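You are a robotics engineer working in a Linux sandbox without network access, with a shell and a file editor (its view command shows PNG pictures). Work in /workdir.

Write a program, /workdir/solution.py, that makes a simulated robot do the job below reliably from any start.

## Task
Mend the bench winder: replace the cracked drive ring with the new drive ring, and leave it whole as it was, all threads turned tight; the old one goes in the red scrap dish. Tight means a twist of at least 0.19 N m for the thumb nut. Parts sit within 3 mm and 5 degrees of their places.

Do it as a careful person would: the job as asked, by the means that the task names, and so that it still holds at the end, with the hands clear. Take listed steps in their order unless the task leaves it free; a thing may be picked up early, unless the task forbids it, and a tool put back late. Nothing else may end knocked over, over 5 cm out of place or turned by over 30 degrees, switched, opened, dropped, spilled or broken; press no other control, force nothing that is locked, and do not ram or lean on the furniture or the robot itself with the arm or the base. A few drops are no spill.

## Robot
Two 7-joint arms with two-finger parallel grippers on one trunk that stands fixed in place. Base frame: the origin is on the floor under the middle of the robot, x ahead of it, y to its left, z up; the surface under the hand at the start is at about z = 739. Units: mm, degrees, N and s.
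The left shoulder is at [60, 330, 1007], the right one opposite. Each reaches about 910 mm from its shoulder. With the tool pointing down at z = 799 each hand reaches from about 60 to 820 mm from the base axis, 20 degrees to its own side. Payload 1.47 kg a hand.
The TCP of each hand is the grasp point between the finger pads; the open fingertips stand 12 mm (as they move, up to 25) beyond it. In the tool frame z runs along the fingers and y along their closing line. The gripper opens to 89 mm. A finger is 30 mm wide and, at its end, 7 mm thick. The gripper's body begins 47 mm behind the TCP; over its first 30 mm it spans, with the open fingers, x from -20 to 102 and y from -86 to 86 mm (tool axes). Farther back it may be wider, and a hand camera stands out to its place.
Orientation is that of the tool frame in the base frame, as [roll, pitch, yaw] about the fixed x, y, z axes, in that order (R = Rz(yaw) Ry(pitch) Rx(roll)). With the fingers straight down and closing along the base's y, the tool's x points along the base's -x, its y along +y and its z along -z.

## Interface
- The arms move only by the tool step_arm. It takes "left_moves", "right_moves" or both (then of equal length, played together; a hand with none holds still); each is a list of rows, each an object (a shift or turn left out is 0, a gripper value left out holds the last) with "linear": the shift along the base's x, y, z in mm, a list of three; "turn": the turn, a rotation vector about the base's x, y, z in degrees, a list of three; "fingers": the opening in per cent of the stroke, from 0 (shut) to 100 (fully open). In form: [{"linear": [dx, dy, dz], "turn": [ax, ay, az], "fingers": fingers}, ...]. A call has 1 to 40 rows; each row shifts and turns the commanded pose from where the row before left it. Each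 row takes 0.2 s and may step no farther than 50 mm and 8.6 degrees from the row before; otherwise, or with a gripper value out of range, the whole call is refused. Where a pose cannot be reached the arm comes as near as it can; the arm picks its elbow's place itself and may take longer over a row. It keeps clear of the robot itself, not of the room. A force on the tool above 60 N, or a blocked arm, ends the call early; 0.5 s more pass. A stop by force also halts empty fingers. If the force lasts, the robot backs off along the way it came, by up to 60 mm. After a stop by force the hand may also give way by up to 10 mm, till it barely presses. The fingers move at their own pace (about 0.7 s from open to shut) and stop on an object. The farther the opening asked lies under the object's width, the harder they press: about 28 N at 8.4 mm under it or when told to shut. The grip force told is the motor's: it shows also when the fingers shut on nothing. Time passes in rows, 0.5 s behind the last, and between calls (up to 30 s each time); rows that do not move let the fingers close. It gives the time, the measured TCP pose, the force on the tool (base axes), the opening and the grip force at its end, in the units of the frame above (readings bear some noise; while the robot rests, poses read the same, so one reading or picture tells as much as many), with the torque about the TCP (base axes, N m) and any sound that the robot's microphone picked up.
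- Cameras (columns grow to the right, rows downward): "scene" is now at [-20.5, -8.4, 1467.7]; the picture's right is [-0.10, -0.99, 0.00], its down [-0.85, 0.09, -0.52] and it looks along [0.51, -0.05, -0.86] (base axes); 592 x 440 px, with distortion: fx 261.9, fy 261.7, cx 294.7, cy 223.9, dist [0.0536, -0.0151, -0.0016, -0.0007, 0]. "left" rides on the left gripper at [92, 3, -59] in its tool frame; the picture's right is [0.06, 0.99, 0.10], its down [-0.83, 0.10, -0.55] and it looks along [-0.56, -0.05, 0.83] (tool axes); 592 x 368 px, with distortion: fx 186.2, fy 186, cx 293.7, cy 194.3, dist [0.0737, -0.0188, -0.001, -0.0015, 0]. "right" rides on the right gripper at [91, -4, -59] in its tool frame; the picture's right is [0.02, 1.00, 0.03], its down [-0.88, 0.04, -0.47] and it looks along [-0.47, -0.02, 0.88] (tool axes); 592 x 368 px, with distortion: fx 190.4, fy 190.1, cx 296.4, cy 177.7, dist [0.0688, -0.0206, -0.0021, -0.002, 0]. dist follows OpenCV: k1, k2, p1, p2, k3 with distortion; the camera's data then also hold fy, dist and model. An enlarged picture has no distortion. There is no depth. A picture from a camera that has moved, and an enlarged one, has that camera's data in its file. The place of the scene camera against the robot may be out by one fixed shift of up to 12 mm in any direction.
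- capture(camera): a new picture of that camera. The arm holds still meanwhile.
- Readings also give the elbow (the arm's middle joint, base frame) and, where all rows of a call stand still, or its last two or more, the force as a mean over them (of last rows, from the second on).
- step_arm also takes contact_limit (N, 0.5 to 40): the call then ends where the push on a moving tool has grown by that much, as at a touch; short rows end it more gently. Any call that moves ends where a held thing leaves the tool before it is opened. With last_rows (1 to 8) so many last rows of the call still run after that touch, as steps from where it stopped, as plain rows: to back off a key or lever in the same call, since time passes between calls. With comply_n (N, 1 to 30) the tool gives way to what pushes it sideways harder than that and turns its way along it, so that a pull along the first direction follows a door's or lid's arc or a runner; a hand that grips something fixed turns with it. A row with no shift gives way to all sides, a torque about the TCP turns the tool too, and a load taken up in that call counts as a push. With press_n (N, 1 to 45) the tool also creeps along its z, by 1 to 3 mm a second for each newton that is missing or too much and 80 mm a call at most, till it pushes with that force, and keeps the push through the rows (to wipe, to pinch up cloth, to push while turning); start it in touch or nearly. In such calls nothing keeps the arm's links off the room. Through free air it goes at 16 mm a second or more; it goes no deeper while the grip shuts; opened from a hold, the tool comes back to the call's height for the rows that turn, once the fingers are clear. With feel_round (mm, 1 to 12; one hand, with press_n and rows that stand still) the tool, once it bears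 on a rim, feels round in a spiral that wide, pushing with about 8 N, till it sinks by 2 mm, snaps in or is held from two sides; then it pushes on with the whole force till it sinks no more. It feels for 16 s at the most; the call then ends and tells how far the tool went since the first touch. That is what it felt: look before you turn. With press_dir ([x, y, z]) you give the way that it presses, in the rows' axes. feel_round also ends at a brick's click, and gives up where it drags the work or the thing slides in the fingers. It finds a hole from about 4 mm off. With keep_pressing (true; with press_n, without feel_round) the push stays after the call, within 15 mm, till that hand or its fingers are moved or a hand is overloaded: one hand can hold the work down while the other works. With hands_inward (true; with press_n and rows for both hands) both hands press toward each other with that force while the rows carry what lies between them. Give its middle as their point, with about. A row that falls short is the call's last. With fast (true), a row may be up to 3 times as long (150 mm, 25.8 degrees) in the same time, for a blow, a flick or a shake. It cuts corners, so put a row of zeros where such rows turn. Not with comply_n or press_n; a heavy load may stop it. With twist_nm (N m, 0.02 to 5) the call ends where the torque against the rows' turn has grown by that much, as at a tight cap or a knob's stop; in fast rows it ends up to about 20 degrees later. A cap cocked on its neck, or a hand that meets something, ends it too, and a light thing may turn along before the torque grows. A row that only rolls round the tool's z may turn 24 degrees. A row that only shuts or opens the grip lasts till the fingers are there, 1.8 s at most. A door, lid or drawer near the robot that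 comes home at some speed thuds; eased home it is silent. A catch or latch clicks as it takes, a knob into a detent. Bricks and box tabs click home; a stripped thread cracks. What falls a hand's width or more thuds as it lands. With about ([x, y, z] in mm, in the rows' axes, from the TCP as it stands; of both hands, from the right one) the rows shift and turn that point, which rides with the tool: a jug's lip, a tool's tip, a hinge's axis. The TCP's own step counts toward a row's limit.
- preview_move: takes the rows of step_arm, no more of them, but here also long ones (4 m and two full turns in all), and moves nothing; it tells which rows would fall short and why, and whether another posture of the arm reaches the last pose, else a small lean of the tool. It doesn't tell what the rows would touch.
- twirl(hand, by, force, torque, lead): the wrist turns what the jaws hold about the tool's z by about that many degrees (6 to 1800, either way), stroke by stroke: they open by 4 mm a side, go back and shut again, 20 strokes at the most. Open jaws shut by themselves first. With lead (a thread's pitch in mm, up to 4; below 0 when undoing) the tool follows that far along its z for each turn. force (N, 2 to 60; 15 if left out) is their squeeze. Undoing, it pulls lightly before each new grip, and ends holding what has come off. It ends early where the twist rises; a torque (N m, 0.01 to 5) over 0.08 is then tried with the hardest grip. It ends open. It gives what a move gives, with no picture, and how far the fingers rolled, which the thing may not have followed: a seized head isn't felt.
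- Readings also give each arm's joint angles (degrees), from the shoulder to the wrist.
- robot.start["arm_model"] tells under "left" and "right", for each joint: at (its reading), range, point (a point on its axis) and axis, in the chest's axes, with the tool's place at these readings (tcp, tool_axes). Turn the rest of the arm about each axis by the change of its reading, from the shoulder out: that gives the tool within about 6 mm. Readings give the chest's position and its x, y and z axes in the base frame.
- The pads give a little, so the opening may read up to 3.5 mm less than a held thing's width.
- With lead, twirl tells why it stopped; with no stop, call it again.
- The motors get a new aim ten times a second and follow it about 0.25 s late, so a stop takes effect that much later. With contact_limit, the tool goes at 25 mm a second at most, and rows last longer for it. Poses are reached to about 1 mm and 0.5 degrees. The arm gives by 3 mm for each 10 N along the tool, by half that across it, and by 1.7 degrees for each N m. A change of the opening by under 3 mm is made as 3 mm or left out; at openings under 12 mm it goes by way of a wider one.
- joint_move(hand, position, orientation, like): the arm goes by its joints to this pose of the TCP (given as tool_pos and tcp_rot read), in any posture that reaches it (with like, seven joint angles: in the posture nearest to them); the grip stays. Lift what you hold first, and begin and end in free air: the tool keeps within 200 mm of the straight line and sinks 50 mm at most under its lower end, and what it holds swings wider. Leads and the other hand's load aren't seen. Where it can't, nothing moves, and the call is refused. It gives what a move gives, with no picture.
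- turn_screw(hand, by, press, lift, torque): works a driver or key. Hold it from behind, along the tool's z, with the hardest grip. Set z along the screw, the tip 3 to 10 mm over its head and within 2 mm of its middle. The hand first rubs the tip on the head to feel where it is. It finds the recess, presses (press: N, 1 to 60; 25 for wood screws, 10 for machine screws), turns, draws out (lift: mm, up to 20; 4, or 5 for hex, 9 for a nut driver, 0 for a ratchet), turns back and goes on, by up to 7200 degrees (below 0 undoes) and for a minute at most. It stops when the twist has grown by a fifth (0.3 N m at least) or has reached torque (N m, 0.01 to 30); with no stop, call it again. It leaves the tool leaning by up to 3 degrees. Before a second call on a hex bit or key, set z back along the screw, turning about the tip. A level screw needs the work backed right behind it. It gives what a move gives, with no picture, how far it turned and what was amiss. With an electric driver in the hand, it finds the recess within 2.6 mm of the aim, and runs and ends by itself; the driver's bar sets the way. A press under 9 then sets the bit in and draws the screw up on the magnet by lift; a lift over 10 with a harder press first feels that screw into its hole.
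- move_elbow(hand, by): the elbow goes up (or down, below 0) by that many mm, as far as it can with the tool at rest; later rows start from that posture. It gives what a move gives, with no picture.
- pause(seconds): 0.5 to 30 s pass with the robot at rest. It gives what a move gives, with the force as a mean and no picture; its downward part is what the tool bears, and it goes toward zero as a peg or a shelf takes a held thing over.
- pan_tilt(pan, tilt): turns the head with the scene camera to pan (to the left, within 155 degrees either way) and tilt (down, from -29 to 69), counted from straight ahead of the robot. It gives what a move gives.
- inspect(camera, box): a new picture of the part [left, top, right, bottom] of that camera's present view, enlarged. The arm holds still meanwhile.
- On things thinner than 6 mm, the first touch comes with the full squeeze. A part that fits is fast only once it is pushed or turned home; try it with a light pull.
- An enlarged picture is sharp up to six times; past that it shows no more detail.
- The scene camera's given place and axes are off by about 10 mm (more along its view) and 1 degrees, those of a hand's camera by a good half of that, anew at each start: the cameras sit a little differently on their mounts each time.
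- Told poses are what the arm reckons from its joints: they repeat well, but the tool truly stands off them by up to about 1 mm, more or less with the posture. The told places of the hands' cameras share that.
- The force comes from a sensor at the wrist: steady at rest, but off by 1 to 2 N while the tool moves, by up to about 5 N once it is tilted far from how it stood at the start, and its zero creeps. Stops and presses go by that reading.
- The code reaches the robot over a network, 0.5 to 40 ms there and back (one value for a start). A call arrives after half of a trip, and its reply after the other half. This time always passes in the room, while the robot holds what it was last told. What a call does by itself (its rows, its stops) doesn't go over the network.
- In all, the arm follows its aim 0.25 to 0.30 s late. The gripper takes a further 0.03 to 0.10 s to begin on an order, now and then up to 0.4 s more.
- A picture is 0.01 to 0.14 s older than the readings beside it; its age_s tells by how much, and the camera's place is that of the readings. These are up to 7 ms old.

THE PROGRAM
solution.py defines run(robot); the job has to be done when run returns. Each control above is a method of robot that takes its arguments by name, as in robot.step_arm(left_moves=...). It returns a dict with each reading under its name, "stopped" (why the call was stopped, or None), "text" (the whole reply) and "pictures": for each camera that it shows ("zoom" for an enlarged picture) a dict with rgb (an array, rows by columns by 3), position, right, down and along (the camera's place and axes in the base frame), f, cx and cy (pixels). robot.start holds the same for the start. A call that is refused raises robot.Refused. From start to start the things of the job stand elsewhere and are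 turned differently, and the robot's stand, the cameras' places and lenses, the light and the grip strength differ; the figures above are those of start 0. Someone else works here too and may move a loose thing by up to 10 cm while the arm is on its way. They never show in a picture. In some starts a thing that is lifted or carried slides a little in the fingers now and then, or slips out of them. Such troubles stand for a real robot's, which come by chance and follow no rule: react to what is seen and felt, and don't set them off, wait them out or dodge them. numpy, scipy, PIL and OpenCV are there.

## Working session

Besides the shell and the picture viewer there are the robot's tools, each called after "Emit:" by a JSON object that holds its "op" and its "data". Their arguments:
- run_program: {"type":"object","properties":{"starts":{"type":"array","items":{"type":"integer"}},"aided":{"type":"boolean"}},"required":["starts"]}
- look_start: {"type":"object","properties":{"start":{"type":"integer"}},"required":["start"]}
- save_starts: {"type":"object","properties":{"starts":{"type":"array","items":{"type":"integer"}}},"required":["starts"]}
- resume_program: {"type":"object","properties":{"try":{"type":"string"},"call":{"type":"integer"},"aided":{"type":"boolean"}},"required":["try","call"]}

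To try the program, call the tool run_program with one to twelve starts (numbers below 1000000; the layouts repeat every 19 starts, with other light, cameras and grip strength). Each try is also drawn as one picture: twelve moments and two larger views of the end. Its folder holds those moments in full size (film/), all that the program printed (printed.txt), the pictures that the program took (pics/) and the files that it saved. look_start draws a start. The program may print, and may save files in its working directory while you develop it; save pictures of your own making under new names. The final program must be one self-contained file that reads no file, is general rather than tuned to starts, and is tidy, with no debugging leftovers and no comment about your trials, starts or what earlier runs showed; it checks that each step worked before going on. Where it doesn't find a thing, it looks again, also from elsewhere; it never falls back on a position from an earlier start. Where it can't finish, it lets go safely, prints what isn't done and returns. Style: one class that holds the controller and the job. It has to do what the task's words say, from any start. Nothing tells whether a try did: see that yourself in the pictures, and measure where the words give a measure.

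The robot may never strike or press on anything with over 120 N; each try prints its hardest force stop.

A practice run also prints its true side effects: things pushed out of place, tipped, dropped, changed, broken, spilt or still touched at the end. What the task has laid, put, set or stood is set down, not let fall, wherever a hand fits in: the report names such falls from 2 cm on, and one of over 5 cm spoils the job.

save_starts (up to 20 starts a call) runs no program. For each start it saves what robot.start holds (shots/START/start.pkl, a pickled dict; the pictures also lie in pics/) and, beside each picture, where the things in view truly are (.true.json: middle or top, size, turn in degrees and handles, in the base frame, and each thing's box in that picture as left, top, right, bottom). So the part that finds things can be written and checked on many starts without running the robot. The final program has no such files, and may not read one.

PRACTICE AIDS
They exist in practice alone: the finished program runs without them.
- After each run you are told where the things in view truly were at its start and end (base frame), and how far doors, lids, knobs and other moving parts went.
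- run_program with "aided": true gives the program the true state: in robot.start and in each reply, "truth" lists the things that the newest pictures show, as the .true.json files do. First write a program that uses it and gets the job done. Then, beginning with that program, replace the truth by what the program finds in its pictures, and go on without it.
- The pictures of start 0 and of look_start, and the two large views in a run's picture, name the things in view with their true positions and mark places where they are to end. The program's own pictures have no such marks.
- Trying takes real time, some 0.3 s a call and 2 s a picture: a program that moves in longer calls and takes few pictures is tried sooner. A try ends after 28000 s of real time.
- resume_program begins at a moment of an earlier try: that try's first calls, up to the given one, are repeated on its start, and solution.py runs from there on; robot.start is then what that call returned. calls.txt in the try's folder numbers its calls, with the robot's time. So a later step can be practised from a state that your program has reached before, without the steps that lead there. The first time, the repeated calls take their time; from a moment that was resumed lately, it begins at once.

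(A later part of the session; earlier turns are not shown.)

```bash
cd /workdir && wc -l my/main.py && sed -n 1,420p my/main.py
```

```text
1373 my/main.py
"""Mend the bench winder: swap its cracked drive ring for the new one.

The scene camera finds the winder.  The hand camera is then calibrated on the thumb nut, which also
gives the spindle's axis and the size of the parts.  Every part is looked at before it is gripped,
while it is held and after it is let go; a part that is not where it should be is sought and taken
again.  The tool always points down.  Its yaw is 0 with the hand camera on the robot's side.
Units are mm, degrees, N and N m.
"""
import cv2
import numpy as np
from scipy.ndimage import gaussian_filter1d, map_coordinates, maximum_filter, median_filter
from scipy.optimize import least_squares, minimize
from scipy.spatial import cKDTree
from scipy.spatial.transform import Rotation

# The robot.
SIDE = {"left": 1, "right": -1}
STROKE = 88.8
FINGERTIP = ((0, 27, 42, 56, 70, 89), (24.4, 25.1, 24.1, 22.0, 18.8, 12.3))  # opening: tips beyond the TCP
REACH = 704.0  # level distance from the shoulder at which the tool still works pointing down
ELBOW_UP = [-56, -45, 0, 125, 0, 95, -140]  # joint angles of a parked arm from which all its reach is open
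LEANS = (-20.0, 58.0)  # how far the hand may lean to and from its camera's side close over the table
TABLE_ROUGHLY = 739.0

# The parts at scale 1.  "seat" is the height of the top face over the table when fitted, "bore" the
# radius of the hole in that face and "rims" the radii of its other circular edges.
NUT, COLLAR, OLD_RING, NEW_RING = "thumb nut", "clamp collar", "cracked drive ring", "new drive ring"
RING = {"width": 42.0, "height": 13.0, "seat": 61.0, "bore": 5.12, "rims": (12.0, 20.0)}
PARTS = {
    NUT: {"width": 27.0, "height": 12.0, "seat": 84.0, "bore": 4.3, "rims": (13.0,)},
    COLLAR: {"width": 28.0, "height": 11.0, "seat": 72.0, "bore": 4.3, "rims": (13.3,)},
    OLD_RING: RING,
    NEW_RING: RING,
}
LEAD_IN = 5.1  # radius of the chamfered hole in the undersides of nut and collar
PITCH = 1.25
TWIST_WANTED, TWIST_ENOUGH = 0.27, 0.21

# The winder at scale 1, from the foot of its spindle: x to its back, y to its left.
SPINDLE_HEIGHT = 83.3
PLATE_HEIGHT = 36.0
PLATE = (-29.5, 60.0, -107.5, 48.0)  # x from, x to, y from, y to
BODY = (-40.0, 70.0, -118.0, 59.0)
LUGS = (3.0, 27.0, -138.0, 79.0)
POSTS = ((0, 0, 4, 84), (0, 0, 13, 48), (29, 0, 7.5, 62), (43, -91, 3, 84), (43, -50, 8, 56),
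         (-12, -85, 4, 54))  # x, y, radius, height
DISH_HEIGHT, DISH_FLOOR = 28.0, 4.0

UP = np.array([0.0, 0.0, 1.0])
LEVEL = np.eye(3)[:2]


def turned(vectors, yaw):
    """Vectors (2 or 3 long) turned about the vertical."""
    vectors = np.asarray(vectors, float)
    n = vectors.shape[-1]
    return vectors @ Rotation.from_euler("z", yaw, degrees=True).as_matrix()[:n, :n].T


def wrapped(angle, period=360.0):
    return (angle + period / 2) % period - period / 2


def attitude(yaw, lean):
    """The hand's turn from pointing down at yaw 0; a lean about the closing line raises its camera."""
    return Rotation.from_euler("yz", [lean, yaw], degrees=True)


def tool_rotation(yaw, lean):
    return attitude(yaw, lean) * Rotation.from_euler("xyz", [180, 0, 180], degrees=True)


def fingertip(opening):
    return float(np.interp(opening, *FINGERTIP))


def box_distance(points, box):
    """Signed level distance of points from a box given as x from, x to, y from, y to."""
    x = np.maximum(box[0] - points[..., 0], points[..., 0] - box[1])
    y = np.maximum(box[2] - points[..., 1], points[..., 1] - box[3])
    return np.hypot(np.maximum(x, 0), np.maximum(y, 0)) + np.minimum(np.maximum(x, y), 0)


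def circle(radius, count=90):
    angles = np.arange(count) * 2 * np.pi / count
    return radius * np.c_[np.cos(angles), np.sin(angles)]


def outline(box, count=50):
    """Points along the four sides of a box: first the two sides across x, then those across y."""
    xs, ys = np.linspace(*box[:2], count), np.linspace(*box[2:], count)
    return np.vstack([np.c_[np.full(count, x), ys] for x in box[:2]]
                     + [np.c_[xs, np.full(count, y)] for y in box[2:]])


def camera_axes(view):
    return np.array([view["right"], view["down"], view["along"]], float)


def project(view, points):
    """Picture column and row of base-frame points."""
    local = (np.asarray(points, float) - view["position"]) @ camera_axes(view).T
    depth = np.maximum(local[..., 2], 1e-3)
    x, y = np.clip(local[..., 0] / depth, -9, 9), np.clip(local[..., 1] / depth, -9, 9)
    if view.get("dist") is not None:
        k1, k2, p1, p2, k3 = view["dist"]
        r2 = np.minimum(x * x + y * y, 3.2)
        k = 1 + r2 * (k1 + r2 * (k2 + r2 * k3))
        x, y = (x * k + 2 * p1 * x * y + p2 * (r2 + 2 * x * x),
                y * k + 2 * p2 * x * y + p1 * (r2 + 2 * y * y))
    return view["cx"] + view["f"] * x, view["cy"] + view.get("fy", view["f"]) * y


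def in_view(view, points):
    u, v = project(view, points)
    rows, columns = view["rgb"].shape[:2]
    return (u > 1) & (u < columns - 1) & (v > 1) & (v < rows - 1)


def sample(view, points):
    """The picture's colours at a two-dimensional array of base-frame points."""
    u, v = project(view, points)
    colours = cv2.remap(view["rgb"].astype(np.float32), np.float32(u - 0.5), np.float32(v - 0.5),
                        cv2.INTER_CUBIC, borderMode=cv2.BORDER_REPLICATE)
    return np.maximum(colours, 0)


def plan(view, centre, half, cell):
    """The picture redrawn from above on the level plane through centre, and its grid of points."""
    steps = np.arange(-half, half + cell / 2, cell)
    grid = np.zeros((len(steps), len(steps), 3)) + centre
    grid[..., 0] += steps[:, None]
    grid[..., 1] += steps[None, :]
    return sample(view, grid), grid


def tones(colours):
    """Lightness, redness and yellowness as logarithms: their differences survive a colour cast."""
    r, g, b = np.moveaxis(np.log(np.asarray(colours, np.float32) + 6), -1, 0)
    return np.stack([(r + g + b) / 3, r - g, (r + g) / 2 - b], -1)


def band_tone(view, centre, inner, outer):
    """Median tone of a level band round centre."""
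    points = np.array([centre + circle(r, 48) @ LEVEL for r in np.linspace(inner, outer, 5)])
    return np.median(tones(sample(view, points)).reshape(-1, 3), 0)


def squared_gradient(image, blur):
    """Colour gradient as a complex square, so that an edge counts the same whichever side is lighter."""
    logs = np.log(cv2.GaussianBlur(image, (0, 0), blur) + 25)
    gradient = (cv2.Sobel(logs, cv2.CV_32F, 0, 1) + 1j * cv2.Sobel(logs, cv2.CV_32F, 1, 0)) / 8
    return (gradient * gradient).sum(2)


def edge_field(image, blur=0.8):
    square = squared_gradient(image, blur)
    return square / (np.abs(square) + (0.028 / blur) ** 2)


def circle_score(field, radius):
    """For each cell, how much of a circle of this radius (in cells) round it runs along edges."""
    steps = np.arange(-int(radius + 4), int(radius + 4) + 1)
    z = steps[:, None] + 1j * steps[None, :]
    weight = np.exp(-0.5 * (np.abs(z) - radius) ** 2)
    kernel = weight / weight.sum() * np.exp(2j * np.angle(z))
    return sum(cv2.filter2D(np.float32(take(field)), -1, np.float32(take(kernel)),
                            borderType=cv2.BORDER_CONSTANT) for take in (np.real, np.imag))


def find_circles(view, centre, radii, reach, scales, cell):
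    """Places within reach where level concentric circles show, best first: (score, centre, scale)."""
    image, grid = plan(view, centre, reach + max(radii) * max(scales) + 2, cell)
    field = edge_field(image) * in_view(view, grid)
    scores = np.array([np.mean([circle_score(field, r * s / cell) for r in radii], 0) for s in scales])
    best = scores.max(0) * (np.linalg.norm(grid - centre, axis=2) <= reach)
    peaks = np.argwhere((best == maximum_filter(best, int(16 / cell))) & (best > 0.1))
    found = [(float(best[i, j]), grid[i, j], scales[scores[:, i, j].argmax()]) for i, j in peaks]
    return sorted(found, key=lambda item: -item[0])[:25]


def rim_points(view, centre, radius, span, plane=LEVEL):
    """Points of a round edge: on each spoke the first clear step met from radius + span on."""
    spokes = circle(1.0) @ plane
    radii = radius + np.linspace(span, -span, 61)
    cell = abs(span) / 30
    strip = gaussian_filter1d(sample(view, centre + spokes[:, None] * radii[None, :, None]), 0.7, 0, mode="wrap")
    slope = np.linalg.norm(gaussian_filter1d(strip, 0.08 / cell, 1, order=1, mode="nearest"), axis=2) / cell
    inner = slope[:, 1:-1]
    peaks = (inner >= slope[:, :-2]) & (inner > slope[:, 2:])
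    peaks &= inner > np.maximum(0.4 * slope.max(1, keepdims=True), 20)
    return (centre + spokes * radii[peaks.argmax(1) + 1, None])[peaks.any(1)]


def fit_rim(view, centre, radius, span):
    """A level round edge, exactly: centre, radius and the share of it that is seen."""
    share = 0.0
    for width in (span, 0.6 * span):
        points = rim_points(view, centre, radius, width)[:, :2]
        if len(points) < 20:
            return centre, radius, 0.0
        fit = least_squares(lambda x: np.linalg.norm(points - x[:2], axis=1) - x[2],
                            [*centre[:2], radius], loss="cauchy", f_scale=0.08)
        if np.abs(fit.x - [*centre[:2], radius]).max() > 1.5:
            return centre, radius, 0.0
        centre, radius = np.r_[fit.x[:2], centre[2]], fit.x[2]
        share = (np.abs(fit.fun) < 0.2).sum() / 90
    return centre, radius, share


def mouth_radius(view, centre, scale):
    """Radius at scale 1 at which a level face ends toward its hole, be it in a sharp edge or a chamfer."""
    radii = np.arange(6.4, 3.4, -0.05)
    points = centre + (circle(scale) @ LEVEL)[:, None] * radii[None, :, None]
    strip = np.log(sample(view, points) @ [0.3, 0.59, 0.11] + 10)
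    differs = np.abs(strip - np.median(strip[:, :12], 1)[:, None]) > 0.1
    differs[:, -1] = True
    return float(np.median(radii[differs.argmax(1)]))


def levelled(view, centre, normal):
    """The view in axes turned about centre so that normal points up, and that turn."""
    turn = Rotation.align_vectors([UP], [normal])[0]
    right, down, along = turn.apply(camera_axes(view))
    return dict(view, position=centre + turn.apply(view["position"] - centre),
                right=right, down=down, along=along), turn


def facing(view, centre, normal):
    """Cosine of the angle at which a view meets a face."""
    way = view["position"] - centre
    return way @ normal / np.linalg.norm(way)


def disc_score(views, fields, centre, normal, radii, height):
    """How well the circles on both faces of a disc lie along edges, in the views that see them."""
    across = np.cross(normal, [0.8, 0.48, -0.36])
    across /= np.linalg.norm(across)
    spokes = circle(1.0, 60) @ [across, np.cross(normal, across)]
    scores, weights = [], []
    for view, field in zip(views, fields):
        cosine = facing(view, centre, normal)
        points = centre + np.sign(cosine) * height / 2 * normal + radii[:, None, None] * spokes
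        u, v = project(view, points)
        next_u, next_v = project(view, points + 0.1 * np.cross(normal, spokes))
        edges = map_coordinates(field, [v - 0.5, u - 0.5], order=1)
        scores.append(-(edges * np.exp(-2j * np.arctan2(next_u - u, next_v - v))).real.mean())
        weights.append(cosine ** 2 + 1e-6)
    return np.average(scores, weights=weights)


def find_disc(views, guess, radii, height):
    """The best pose of a disc that lies anyhow near a guess: score, centre and a face's normal."""
    normals = [attitude(yaw, tilt).apply(UP) for tilt in np.linspace(0, 90, 8)
               for yaw in np.linspace(0, 360, 1 + int(27 * np.sin(np.radians(tilt))), endpoint=False)]
    coarse, fine = ([edge_field(np.float32(view["rgb"]), blur) for view in views] for blur in (3.0, 1.2))
    poses = []
    for view in views:
        faces = []
        for normal in (normal for normal in normals if facing(view, guess, normal) > 0.4):
            level, turn = levelled(view, guess, normal)
            for score, point, scale in find_circles(level, guess, radii, 28, (0.9, 0.96, 1.03, 1.1), 0.8)[:2]:
                faces.append((score, (guess + turn.inv().apply(point - guess) - view["position"]) / scale, normal))
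        for _, ray, normal in sorted(faces, key=lambda face: -face[0])[:8]:
            centres = view["position"] + np.linspace(0.92, 1.08, 33)[:, None] * ray - height / 2 * normal
            scores = [disc_score(views, coarse, centre, normal, radii, height) for centre in centres]
            poses.append((max(scores), np.r_[centres[np.argmax(scores)], 15 * normal]))

    def refined(x):
        for fields, step in ((coarse, 1.2), (fine, 0.4)):
            fit = minimize(lambda x: -disc_score(views, fields, x[:3], x[3:] / np.linalg.norm(x[3:]), radii, height),
                           x, method="Nelder-Mead",
                           options={"initial_simplex": x + step * np.eye(7, 6), "maxfev": 250})
            x = fit.x
        return -fit.fun, x[:3], x[3:] / np.linalg.norm(x[3:])

    poses = [refined(x) for _, x in sorted(poses, key=lambda pose: -pose[0])[:4]]
    return max(poses, key=lambda pose: pose[0], default=(0.0, guess, UP))


def at_height(view, points, z):
    """Where the camera's rays through points are at height z."""
    rays = points - view["position"]
    return view["position"] + rays * (z - view["position"][2]) / rays[..., 2:]


def rectangles(mask, grid):
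    """The blobs of a plan's mask, largest first: (centre, long side, short side, heading of the short side)."""
    found = []
    contours = cv2.findContours(np.uint8(mask), cv2.RETR_EXTERNAL, cv2.CHAIN_APPROX_NONE)[0]
    for contour in sorted(contours, key=cv2.contourArea, reverse=True)[:8]:
        centre, (a, b), angle = cv2.minAreaRect(np.float32(grid[contour[:, 0, 1], contour[:, 0, 0], :2]))
        found.append((np.array(centre), max(a, b), min(a, b), wrapped(angle + (90 if a > b else 0), 180)))
    return found


class WinderMender:
    """Controller and job.  RuntimeError: a step cannot be done.  InterruptedError: a held part was lost."""

    def __init__(self, robot):
        self.robot = robot
        self.reading = robot.start
        self.hand = self.worker = "left"  # the hand in use, and the one that works at the spindle
        self.arms = {hand: self.describe_arm(hand) for hand in SIDE}
        self.table = TABLE_ROUGHLY
        self.scale = 1.0
        self.spindle = None  # x and y of its axis
        self.heading = 0.0  # of the winder
        self.scene_shift = np.zeros(3)  # correction of the scene camera's place
        self.dish = None  # centre, long side, short side, heading
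        self.bench = None  # a scene view from before the work, and the point in its middle
        self.clutter = None  # level points that are not bare table
        self.places = {}  # part: the point half its height over its middle, where it was last seen
        self.normals = {part: UP for part in PARTS}  # part: the way that its top face looks
        self.held = None  # the part in the fingers
        self.hold = np.zeros(3)  # centre of its top face from the TCP, at yaw 0
        self.fallen = set()  # parts that left the fingers before they were set down
        self.bumps = []  # points where the fingertips met something unforeseen

    # ------------------------------------------------------------------ arms

    def describe_arm(self, hand):
        """What is tracked for one arm: its commanded pose, its shoulder and its camera's mount."""
        start = self.robot.start
        position = np.array(start[hand + "_tool_pos"], float)
        rotation = Rotation.from_euler("xyz", start[hand + "_tcp_rot"], degrees=True)
        picture = start["pictures"][hand]
        return {
            "aim": position,
            "rotation": rotation,
            "yaw": wrapped(start[hand + "_tcp_rot"][2] - 180),
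            "lean": 0.0,
            "shoulder": (np.add(start["chest position"], start["arm_model"][hand]["point"][0]))[:2],
            "lens": picture,
            "mount": rotation.inv().apply(picture["position"] - position),
            "mount axes": rotation.inv().apply(camera_axes(picture)),
            "mount error": np.zeros(6),
            "calibrated": False,
        }

    @property
    def arm(self):
        return self.arms[self.hand]

    @property
    def aim(self):
        return self.arm["aim"]

    @property
    def yaw(self):
        return self.arm["yaw"]

    def read(self, name):
        return np.array(self.reading[f"{self.hand}_{name}"], float)

    def rotation(self):
        return Rotation.from_euler("xyz", self.read("tcp_rot"), degrees=True)

    def step(self, rows, **options):
        self.reading = self.robot.step_arm(**{self.hand + "_moves": rows}, **options)
        return self.reading["stopped"]

    def fingers(self, opening):
        self.step([{"fingers": float(np.clip(100 * opening / STROKE, 0, 100))}])

    def reaches(self, point, hand=None, spare=0.0):
        return np.linalg.norm(point[:2] - self.arms[hand or self.hand]["shoulder"]) <= REACH - spare

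    def middle_yaw(self, point):
        """The yaw at which the last joint is mid-range over a point: the camera faces the shoulder."""
        x, y = point[:2] - self.arm["shoulder"]
        return np.degrees(np.arctan2(y, x)) + 180 * SIDE[self.hand]

    def easy_yaw(self, point):
        """The yaw nearest to 0 that the wrist allows over a point."""
        middle = self.middle_yaw(point)
        return float(np.clip(0.0, middle - 155, middle + 155))

    def move(self, xy=None, z=None, yaw=None, opening=None, lean=None, pace=30.0, spin=8.0, pivot=None,
             free=True, **options):
        """One straight move of the TCP, or of a pivot (an offset at yaw 0) that rides with it.

        Rows are relative to the commanded pose, which is not reported.  It is tracked here and, after
        moves that end in free air, drawn toward the readings.  Returns whether the move ran to its end.
        """
        arm = self.arm
        pivot = np.zeros(3) if pivot is None else np.r_[pivot[:2], 0.0]
        first_yaw, last_yaw = self.yaw, self.yaw if yaw is None else yaw
        first_lean, last_lean = arm["lean"], arm["lean"] if lean is None else lean
        origin = self.aim + turned(pivot, first_yaw)
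        goal = np.r_[origin[:2] if xy is None else xy[:2], origin[2] if z is None else z]
        turn = np.hypot(last_yaw - first_yaw, last_lean - first_lean)
        count = int(np.clip(np.ceil(max(np.linalg.norm(goal - origin) / pace, turn / spin)), 1, 34))
        strides = [1.0] * count if options or count < 3 else [0.33, 0.67] + [1.0] * (count - 1) + [0.67, 0.33]
        shares = np.cumsum(strides) / sum(strides)
        if spin > 8:
            shares = np.r_[0.0, shares]
        rows, position, rotation = [], self.aim, arm["rotation"]
        for share in shares:
            row_yaw = first_yaw + share * (last_yaw - first_yaw)
            row_position = origin + share * (goal - origin) - turned(pivot, row_yaw)
            row_rotation = tool_rotation(row_yaw, first_lean + share * (last_lean - first_lean))
            row = {"linear": (row_position - position).tolist(),
                   "turn": (row_rotation * rotation.inv()).as_rotvec(degrees=True).tolist()}
            if opening is not None:
                row["fingers"] = min(100.0, 100 * opening / STROKE)
            rows.append(row)
            position, rotation = row_position, row_rotation
        if free and not options:
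            rows.append({"linear": [0, 0, 0]})
        stopped = self.step(rows, **options)

        measured = self.read("tool_pos")
        halfway = (first_yaw + last_yaw) / 2
        measured_yaw = halfway + wrapped(self.read("tcp_rot")[2] - 180 - halfway)
        short = "out of reach" in self.reading["text"]
        if short or "feel_round" in options or (stopped and "contact_limit" not in options):
            position, rotation, last_yaw = measured, self.rotation(), measured_yaw
        elif stopped:
            way = position - self.aim
```

```bash
cd /workdir && sed -n 420,900p my/main.py
```

```text
            way = position - self.aim
            position = self.aim + way * ((measured - self.aim) @ way) / max(way @ way, 1e-6)
        elif "press_n" in options:
            position = np.r_[position[:2], measured[2]]
        elif free:
            position = position + 0.3 * (measured - position)
            rotation = Rotation.from_rotvec(0.3 * (self.rotation() * rotation.inv()).as_rotvec()) * rotation
        arm.update(aim=position, rotation=rotation, yaw=last_yaw, lean=last_lean)
        if self.held and not self.grips(self.held):
            self.fallen.add(self.held)
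            self.normals[self.held] = UP
            raise InterruptedError(f"the {self.let_go()} slipped out of the fingers")
        return not stopped and not short

    def creep(self, z, limit, pace=2.0):
        """Go up or down slowly till the push has grown by limit.  Returns whether nothing was met."""
        return self.move(z=z, pace=pace, free=False, contact_limit=limit)

    @property
    def travel_height(self):
        """TCP height at which a held part clears everything on the winder."""
        return self.table + SPINDLE_HEIGHT * self.scale + 50

    def rise(self):
        """Go up clear of the work, and point down there."""
        if self.aim[2] < self.travel_height - 5:
            self.move(z=self.travel_height, pace=20)
        if self.arm["lean"]:
            self.move(lean=0.0)

    def travel(self, xy, yaw=None, z=None, opening=None):
        """Rise clear of the work, then go over a point."""
        xy = np.asarray(xy, float)[:2]
        z = self.travel_height if z is None else z
        self.rise()
        limit = REACH + 4 - 0.3 * max(0.0, z - self.travel_height)
        out = xy - self.arm["shoulder"]
        xy = self.arm["shoulder"] + out * min(1.0, limit / np.linalg.norm(out))
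        return self.move(xy, z, self.easy_yaw(xy) if yaw is None else yaw, opening, pace=25 if self.held else 40)

    def park(self):
        """Take the hand out to its own side, clear of the work, of the other arm and of the scene view."""
        side = SIDE[self.hand]
        self.rise()
        spot = self.arm["shoulder"] + [170, 250 * side]
        self.move(spot, self.table + 330, self.middle_yaw(spot) - 140 * side, pace=45)

    def ready_arm(self, hand):
        """Unwind the wrist, park the arm and bring its elbow up."""
        self.hand = hand
        by_joint = self.middle_yaw(self.aim) + SIDE[hand] * self.read("joint angles")[6]
        self.arm["yaw"] = by_joint + wrapped(self.yaw - by_joint)
        if abs(self.yaw) > 180:
            self.move(yaw=self.middle_yaw(self.aim), spin=20)
        self.park()
        try:
            self.reading = self.robot.joint_move(hand=hand, position=self.aim.tolist(), like=ELBOW_UP,
                                                 orientation=[180, 0, float(wrapped(180 + self.yaw))])
        except self.robot.Refused as refusal:
            print(f"The {hand} arm keeps its posture: {refusal}")

    def use(self, hand, part):
        """Change hands; a hand that has not worked yet is calibrated on a part that lies on the table."""
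        if hand != self.hand:
            self.park()
            self.hand = hand
        if not self.arm["calibrated"]:
            self.calibrate_on_part(part)

    def other_hand(self):
        return "right" if self.hand == "left" else "left"

    # --------------------------------------------------------------- cameras

    def corrected(self, picture, error=None):
        """A hand camera's picture with the camera where the calibration says it is."""
        error = self.arm["mount error"] if error is None else error
        axes = camera_axes(picture)
        right, down, along = Rotation.from_rotvec(error[3:], degrees=True).as_matrix() @ axes
        return dict(picture, position=picture["position"] + error[:3] @ axes, right=right, down=down, along=along)

    def enlarge(self, camera, view, point, radius):
        """An enlarged picture of what lies within radius of a point, given the camera's present view."""
        rows, columns = view["rgb"].shape[:2]
        u, v = project(view, point + circle(radius, 16) @ LEVEL)
        u, v = np.clip(u, 0, columns), np.clip(v, 0, rows)
        share = np.clip(max(np.ptp(u) / columns, np.ptp(v) / rows), 1 / 6, 0.9)
        width, height = share * columns, share * rows
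        left = np.clip((u.min() + u.max() - width) / 2, 0, columns - width)
        top = np.clip((v.min() + v.max() - height) / 2, 0, rows - height)
        box = [int(left), int(top), int(left + width), int(top + height)]
        return self.robot.inspect(camera=camera, box=box)["pictures"]["zoom"]

    def hand_picture(self, point, radius):
        rotation = self.rotation()
        right, down, along = rotation.apply(self.arm["mount axes"])
        present = dict(self.arm["lens"], right=right, down=down, along=along,
                       position=self.read("tool_pos") + rotation.apply(self.arm["mount"]))
        return self.enlarge(self.hand, self.corrected(present), point, radius)

    def hand_view(self, point, radius):
        return self.corrected(self.hand_picture(point, radius))

    def scene_view(self, point, radius):
        """Turn the head to a point and take an enlarged picture of what lies round it."""
        x, y, z = point - self.robot.start["pictures"]["scene"]["position"]
        self.reading = self.robot.pan_tilt(pan=float(np.degrees(np.arctan2(y, x))),
                                           tilt=float(min(68.0, np.degrees(np.arctan2(-z, np.hypot(x, y))))))
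        whole = self.robot.capture(camera="scene")["pictures"]["scene"]
        picture = self.enlarge("scene", whole, point, radius)
        return dict(picture, position=picture["position"] + self.scene_shift)

    def see_face(self, view, part, guess, reach, spread=0.05):
        """A part's level face near a guess: centre and scale on the guess's plane, and whether it is the top."""
        bore, rim = PARTS[part]["bore"], PARTS[part]["rims"][0]
        scales = self.scale * (1 + np.linspace(-spread, spread, 1 + 2 * int(np.ceil(spread / 0.025))))
        for score, centre, scale in find_circles(view, guess, (bore, rim), reach, scales,
                                                 0.25 if reach < 20 else 0.35)[:3]:
            inner, outer = fit_rim(view, centre, bore * scale, 1.0), fit_rim(view, centre, rim * scale, -1.0)
            if score < 0.3 or outer[2] < 0.4:
                continue
            if PARTS[part] is not RING and abs(mouth_radius(view, outer[0], outer[1] / rim) - LEAD_IN - 0.1) < 0.35:
                return outer[0], outer[1] / rim, False
            if inner[2] > 0.4 and np.linalg.norm(inner[0] - outer[0]) < 0.9:
                return (outer[0], outer[1] / rim, True) if PARTS[part] is RING else (inner[0], inner[1] / bore, True)
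        return None

    def fit_camera(self, sightings, point, height_doubt):
        """Fit the camera's mount error and the one point that all sightings show; gives point, scale, misses."""
        rays = [camera_axes(view) @ (centre - view["position"]) for _, view, centre, _ in sightings]

        def offsets(x):
            views = [self.corrected(sighting[0], x[:6]) for sighting in sightings]
            return [camera_axes(view) @ (x[6:] - view["position"]) for view in views]

        def misses(x):
            return np.array([np.cross(a, b) / np.linalg.norm(b) for a, b in zip(offsets(x), rays)])

        x = least_squares(lambda x: np.r_[misses(x).ravel() / 0.25, x[:3] / 5, x[3:6] / 0.6,
                                          (x[8] - point[2]) / height_doubt],
                          np.r_[self.arm["mount error"], point], loss="soft_l1", f_scale=2.0).x
        self.arm["mount error"] = x[:6]
        scale = np.median([sighting[3] * np.linalg.norm(a) / np.linalg.norm(b)
                           for sighting, a, b in zip(sightings, offsets(x), rays)])
        return x[6:], float(scale), np.linalg.norm(misses(x), axis=1)

    def sight(self, sightings, part, point, pose, reach, spread):
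        """Add a sighting of a part from a pose: turn from the middle yaw, shift inward and across, height."""
        turn, inward, across, height = pose
        middle = self.middle_yaw(point)
        self.move(point[:2] + turned([inward, across], middle), point[2] + height, middle + SIDE[self.hand] * turn)
        picture = self.hand_picture(point, reach + 18)
        view = self.corrected(picture)
        face = self.see_face(view, part, point, reach, spread)
        if face:
            sightings.append((picture, view, *face[:2]))
        return face is not None

    def calibrate_on_nut(self, guess):
        """Look at the nut from all round and touch it: gives the camera's mount, the axis and the scale."""
        sightings = []
        self.arm["mount error"] = np.zeros(6)
        if not any(self.sight(sightings, NUT, guess, pose, 45, 0.2)
                   for pose in ((-145, 45, 0, 120), (-110, 30, 30, 100))):
            return False
        point = self.fit_camera(sightings, guess, 10.0)[0]
        for pose in ((-145, 30, 55, 70), (-145, 30, -55, 70), (-60, 0, 0, 60)):
            self.sight(sightings, NUT, point, pose, 18, 0.2)
            point = self.fit_camera(sightings, point, 10.0)[0]
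        if len(sightings) < 3:
            return False
        self.move(point, point[2] + fingertip(0) + 36, opening=0)
        self.fingers(0)
        if self.creep(point[2] + fingertip(0) - 22, 3.0):
            return False
        point[2] = self.read("tool_pos")[2] - fingertip(0)
        self.move(z=self.aim[2] + 8)
        self.fingers(64)
        for turn in (-135, -45, 45, 135):
            point, self.scale, _ = self.fit_camera(sightings, point, 0.05)
            self.sight(sightings, NUT, point, (turn, 0, 0, 24), 8, 0.08)
        point, self.scale, misses = self.fit_camera(sightings, point, 0.05)
        self.move(z=point[2] + 50)
        self.move(yaw=self.easy_yaw(point), spin=22)
        if (misses < 1.2).sum() < 6:
            return False
        self.arm["calibrated"] = True
        self.spindle, self.table = point[:2], point[2] - PARTS[NUT]["seat"] * self.scale
        return True

    def calibrate_on_part(self, part):
        """Calibrate the second hand's camera on a part that lies on the table."""
        for _ in range(3):
            sightings, point = [], self.places[part]
            self.arm["mount error"] = np.zeros(6)
            height = self.travel_height - point[2]
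            for pose in ((-150, 0, 0, height + 40), (-150, 20, 70, height), (-150, 20, -70, height),
                         (-60, 0, 0, height), (30, 0, 0, height), (30, 70, 0, height)):
                self.sight(sightings, part, point, pose, 25, 0.1)
            if len(sightings) >= 5:
                point, _, misses = self.fit_camera(sightings, point, 0.05)
                if misses.max() < 1.5:
                    self.places[part], self.arm["calibrated"] = point, True
                    return
            self.arm["mount error"] = np.zeros(6)
            self.places[part] = next((guess for view, middle in self.views_round(point)
                                      for guess in self.candidates(view, part, middle)), point)
        raise RuntimeError(f"the {self.hand} camera could not be calibrated")

    # ------------------------------------------------------------- the bench

    def size(self, part, name):
        return PARTS[part][name] * self.scale

    def seat(self, part):
        return np.r_[self.spindle, self.table + self.size(part, "seat")]

    def from_winder(self, points):
        return self.spindle + self.scale * turned(points, self.heading)

    def winder_distance(self, points, box):
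        return self.scale * box_distance(turned(points[..., :2] - self.spindle, -self.heading) / self.scale, box)

    def dish_box(self):
        _, long, short, _ = self.dish
        return -short / 2, short / 2, -long / 2, long / 2

    def dish_distance(self, points):
        return box_distance(turned(points[..., :2] - self.dish[0], -self.dish[3]), self.dish_box())

    def on_spindle(self, point):
        return np.linalg.norm(point[:2] - self.spindle) < 3

    def find_winder(self):
        """Find the winder by its green plate and the nut on it, and calibrate the nearer hand there."""
        for x, y in ((520, 40), (520, -250), (520, 300)):
            middle = np.array([x, y, self.table + PLATE_HEIGHT])
            view = self.scene_view(middle, 330)
            image, grid = plan(view, middle, 400, 2.0)
            seen = in_view(view, grid)
            redness = tones(cv2.GaussianBlur(image, (0, 0), 1.0))[..., 1]
            tried = []
            for depth in (0.3, 0.2, 0.42, 0.12):
                green = np.uint8(seen & (redness < np.median(redness[seen]) - depth))
                green = cv2.morphologyEx(green, cv2.MORPH_OPEN, np.ones((2, 2)))
                plates = [r for r in rectangles(green, grid) if 125 < r[1] < 185 and 68 < r[2] < 112]
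                for centre, _, _, heading in sorted(plates, key=lambda plate: plate[0][0]):
                    if any(np.linalg.norm(centre - other) < 20 for other in tried):
                        continue
                    tried.append(centre)
                    if self.try_winder(view, centre, heading):
                        return
        raise RuntimeError("the winder's thumb nut was not found")

    def try_winder(self, view, centre, heading):
        """Check a green plate of the scene view with a hand camera."""
        top = np.r_[centre, self.table + PARTS[NUT]["seat"]]
        image, grid = plan(view, top, 70, 1.0)
        yellowness = cv2.GaussianBlur(tones(image)[..., 2], (0, 0), 7.0)
        if yellowness.max() < np.median(yellowness) + 0.3:
            return False
        guess = grid.reshape(-1, 3)[yellowness.argmax()]
        for _, face, _ in find_circles(view, guess, (4.0, 13.2), 10, (0.93, 1.0, 1.07), 0.7)[:1]:
            guess = face
        self.hand = min(SIDE, key=lambda hand: max(np.linalg.norm(guess[:2] - self.arms[hand]["shoulder"]),
                                                   REACH - 30))
        middle = np.r_[guess[:2], self.table]
        bench = self.scene_view(middle, 330)
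        if not self.calibrate_on_nut(guess):
            self.scale = 1.0
            self.park()
            return False
        nut = self.seat(NUT)
        self.scene_shift = nut - at_height(view, guess, nut[2])
        self.bench = dict(bench, position=bench["position"] + self.scene_shift), middle
        self.heading = heading if turned(guess[:2] - centre, -heading)[1] > 0 else heading + 180
        self.places = {part: self.seat(part) for part in (NUT, COLLAR, OLD_RING)}
        return True

    def map_bench(self):
        """Note all that is not the bare table round the winder."""
        view, cell = self.bench[0], 2.0
        image, grid = plan(view, np.r_[self.spindle, self.table], 380, cell)
        smooth = (np.abs(squared_gradient(image, 1.2)) < 0.07 ** 2) & in_view(view, grid)
        disc = cv2.getStructuringElement(cv2.MORPH_ELLIPSE, (17, 17))
        patches = cv2.connectedComponents(cv2.erode(np.uint8(smooth), disc, borderValue=0))[1]
        beside = patches[(np.abs(self.winder_distance(grid, BODY) - 45) < 20) & (patches > 0)
                         & (grid[..., 0] < self.spindle[0])]
        bare = np.isin(patches, np.flatnonzero(np.bincount(beside) > 0.1 * len(beside)))
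        self.clutter = grid[cv2.dilate(np.uint8(bare), disc) == 0][:, :2]

    def room(self, points, but):
        """Level distance from points to the table's edge or to the nearest thing on it, save one part."""
        edges = np.vstack([self.clutter, self.obstacles(but)[:, :2]])
        return np.minimum(cKDTree(edges).query(points)[0], self.dish_distance(points))

    def spots(self, hands, spare):
        """A grid of points beside and before the winder that these hands reach."""
        steps = np.arange(-280.0, 281.0, 5.0)
        spots = np.stack(np.meshgrid(steps[steps < 20], steps), -1).reshape(-1, 2) + self.spindle
        return spots[[all(self.reaches(spot, hand, spare) for hand in hands) for spot in spots]]

    def see_dish(self, view, near, reach):
        """Note the red dish if the view shows it whole: what is red both at its rim's and its foot's height."""
        red = True
        for height in (0.0, DISH_HEIGHT):
            image, grid = plan(view, np.r_[near[:2], self.table + height], reach, 1.5)
            seen = in_view(view, grid)
            if not seen.any():
                return False
            redness = tones(cv2.GaussianBlur(image, (0, 0), 1.0))[..., 1]
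            usual = np.median(redness[seen])
            most = cv2.blur(np.where(seen, redness, usual), (30, 30)).max()
            mask = np.uint8(seen & (redness > usual + max(0.25, 0.45 * (most - usual))))
            mask = cv2.morphologyEx(mask, cv2.MORPH_OPEN, np.ones((3, 3)))
            border = cv2.dilate(np.uint8(~seen), np.ones((3, 3)))
            filled = np.zeros_like(mask)
            for contour in cv2.findContours(mask, cv2.RETR_EXTERNAL, cv2.CHAIN_APPROX_NONE)[0]:
                if border[contour[:, 0, 1], contour[:, 0, 0]].sum() < 15:
                    cv2.fillConvexPoly(filled, cv2.convexHull(contour), 1)
            red = red & (filled > 0)
        for found in rectangles(red, grid):
            if 85 < found[1] < 145 and 65 < found[2] < 120:
                self.dish = found
                return True
        return False

    def views_round(self, point):
        """Wide views for a search, with the middle of each: over a point, round it, then by the head."""
        for shift in ((0, 0), (-110, 0), (0, 170), (0, -170), (-170, 170), (-170, -170)):
            middle = np.r_[point[:2] + shift, self.table]
            self.travel(middle, z=self.travel_height + (0 if self.held else 50))
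            yield self.hand_view(middle, 150), middle
        if not self.held:
            self.park()
            for shift in ((0, 0), (0, 300), (0, -300), (-200, 0)):
                middle = np.r_[self.spindle + shift, self.table]
                yield self.scene_view(middle, 200), middle

    def find_dish(self):
        near = self.dish[0] if self.dish else self.from_winder([-30, -200])
        if not any(self.see_dish(view, middle, 260) for view, middle in self.views_round(near)):
            raise RuntimeError("the red scrap dish was not found")

    def looks_like(self, view, part, centre):
        """Whether the colours round a face's centre suit this part: a steel face, or a brass one."""
        face, ground = (band_tone(view, centre, a * self.scale, b * self.scale) for a, b in ((7, 10.5), (27, 36)))
        whole = np.median(tones(view["rgb"][::8, ::8]).reshape(-1, 3), 0)
        brass = face[2] > min(ground[2], whole[2]) + 0.4
        glare = face[0] > 5.35
        return not brass if part == COLLAR else brass or glare

    def cracked(self, view, centre):
        """Whether thin dark lines cross the tyre of a ring seen from near."""
        band = np.array([centre + circle(r * self.scale, 360) @ LEVEL for r in np.linspace(15.5, 18.5, 5)])
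        lightness = tones(sample(view, band))[..., 0]
        return np.percentile(median_filter(lightness, (1, 21), mode="wrap") - lightness, 96) > 0.16

    def floor_at(self, point):
        """Height of what a loose part at this point would lie on."""
        if self.winder_distance(point, BODY) < 0:
            return self.table + PLATE_HEIGHT * self.scale
        return self.table + (DISH_FLOOR if self.dish and self.dish_distance(point) < 0 else 0.0)

    def candidates(self, view, part, middle):
        """Where a wide view seems to show a part lying, best first."""
        shape, found = PARTS[part], []
        others = [place[:2] for name, place in self.places.items() if name != part]
        taken = np.array(others + [self.from_winder(post[:2]) for post in POSTS])
        for centre, floor, reach in ((middle[:2], 0.0, 260), (self.from_winder([15, -30]), PLATE_HEIGHT, 110)):
            z = self.table + (floor + shape["height"]) * self.scale
            for score, point, _ in find_circles(view, np.r_[centre, z], (shape["bore"] - 0.4, *shape["rims"]),
                                                reach, self.scale * np.array([0.98, 1.03]), 0.8):
                if (score > 0.35 and abs(self.floor_at(point) + self.size(part, "height") - z) < 8
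                        and np.linalg.norm(taken - point[:2], axis=1).min() > 14
                        and self.looks_like(view, part, point)):
                    found.append((score, at_height(view, point, self.floor_at(point) + self.size(part, "height"))))
        return [point for _, point in sorted(found, key=lambda item: -item[0])[:2]]

    def changes(self, part):
        """Places where the bench differs from its first picture and no other part is known to be."""
        before, middle = self.bench
        self.park()
        now, half = self.scene_view(middle, 330), self.size(part, "height") / 2
        (first, grid), (second, _) = (plan(view, np.r_[self.spindle, self.table], 380, 1.5) for view in (before, now))
        change = np.subtract(*(tones(cv2.GaussianBlur(image, (0, 0), 1.5)) for image in (second, first)))
        change = np.linalg.norm(change - np.median(change, (0, 1)), axis=2) > 0.25
        change &= in_view(before, grid) & in_view(now, grid)
        known = [(name, place) for name, place in self.places.items() if name != part]
        for name, place in known + [(name, self.seat(name)) for name in (NUT, COLLAR, OLD_RING)]:
            for centre in (place, place - self.size(name, "height") * UP):
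                radius = np.linalg.norm(at_height(now, grid, centre[2]) - centre, axis=2)
                change &= radius > self.size(name, "width") / 2 + 2
        share = cv2.GaussianBlur(np.float32(change), (0, 0), 6)
        guesses = []
        for point in grid[(share == maximum_filter(share, 21)) & (share > 0.2)]:
            raised = at_height(now, point, self.table + PLATE_HEIGHT * self.scale + half)
            on_winder = self.winder_distance(raised, BODY) < 0
            guesses.append((raised if on_winder else at_height(now, point, self.table + half)) + half * UP)
        return sorted(guesses, key=lambda guess: np.linalg.norm(guess - self.places[part]))[:6]

    def see_on_spindle(self, part):
        """Place and normal of a part if it is on the spindle, at whatever height."""
        seat, rim, cell, half = self.seat(part), PARTS[part]["rims"][0] * self.scale, 0.25, 60.0
        view = self.hand_view(seat + 6 * UP, 32)
        image, grid = plan(view, seat, half, cell)
        field, spokes = edge_field(image) * in_view(view, grid), circle(1.0)

        def score(rise):
            points = at_height(view, seat + rise * UP + rim * spokes @ LEVEL, seat[2])
            i, j = np.clip(np.rint((points - seat + half)[:, :2] / cell), 0, len(field) - 1).astype(int).T
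            return (field[i, j] * (spokes @ [1, -1j]) ** 2).real.mean()

        highest = (SPINDLE_HEIGHT + PARTS[part]["height"] - PARTS[part]["seat"]) * self.scale + 1
        rise = max(np.arange(-3.0, highest, 0.25), key=score)
        centre, radius, share = fit_rim(view, seat + rise * UP, rim, -1.0)
        ray = centre - view["position"]
        stretch = (self.spindle - view["position"][:2]) @ ray[:2] / (ray[:2] @ ray[:2])
        point = view["position"] + stretch * ray
        if share > 0.45 and abs(radius * stretch / rim - 1) < 0.045 and self.on_spindle(point):
            return np.r_[self.spindle, point[2]], UP
        return None

    def see_lying(self, part, guess, reach):
        """Place and normal of a part if it lies flat near a guess, on either face."""
        view = self.hand_view(guess, reach + 24)
        face = self.see_face(view, part, guess, reach)
        if face is None or abs(face[1] / self.scale - 1) > 0.05:
            return None
        top, _, upright = face
        expected = part in self.places and np.linalg.norm(top - self.places[part]) < 6
        if expected or (self.cracked(view, top) == (part == OLD_RING) if PARTS[part] is RING
                        else self.looks_like(view, part, top)):
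            return top, UP if upright else -UP
        return None

    def look_down(self, part, guess):
        """Go over a guess; place and normal of the part if it is level there."""
        yaw, _ = self.best_grip(part, guess)
        for turn in (0, 40):
            self.travel(guess, yaw + turn * np.sign(self.middle_yaw(guess) - yaw),
                        opening=self.size(part, "width") + 12)
            found = self.see_on_spindle(part) if self.on_spindle(guess) else self.see_lying(part, guess, 18)
            if found:
                return found
        return None

    def look_all_round(self, part, guess):
        """Look at a guess from four sides; place and normal of the part, however it lies there."""
        shape, half = PARTS[part], self.size(part, "height") / 2
        views = []
        for yaw in self.middle_yaw(guess) + SIDE[self.hand] * np.array([-135, -45, 45, 135]):
            stand = guess + turned([-70, 0, 0], yaw)
            stand[0] = min(stand[0], max(guess[0], self.spindle[0] + 30))
            self.travel(stand, yaw, opening=STROKE)
            views.append(self.hand_view(guess, 55))
        radii = self.scale * np.array([shape["bore"], *shape["rims"]])
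        score, centre, normal = find_disc(views, guess, radii, 2 * half)
        place = centre + half * UP
        others = [np.linalg.norm(place - other) for name, other in self.places.items() if name != part]
        if score < 0.4 or min(others) < 8 or centre[2] < self.table + half - 3:
            return None
        if normal[2] < 0:
            normal = -normal
        view = max(views, key=lambda view: facing(view, centre, normal))
        face = centre + half * normal
        view, _ = levelled(view, face, normal)
        seen = self.see_face(view, part, face, 3)
        return place, -normal if seen and not seen[2] else normal

    def leads(self, part):
        """Where and how to look for a part, the likeliest first."""
        last = self.places.get(part)
        if last is not None:
            if self.askew(part):
                yield self.look_all_round, last
            yield self.look_down, last
            if np.linalg.norm(last[:2] - self.spindle) < 25:
                yield self.look_down, self.seat(part)
        near = self.from_winder([0, 160]) if last is None else last
        for count, (view, middle) in enumerate(self.views_round(near)):
```

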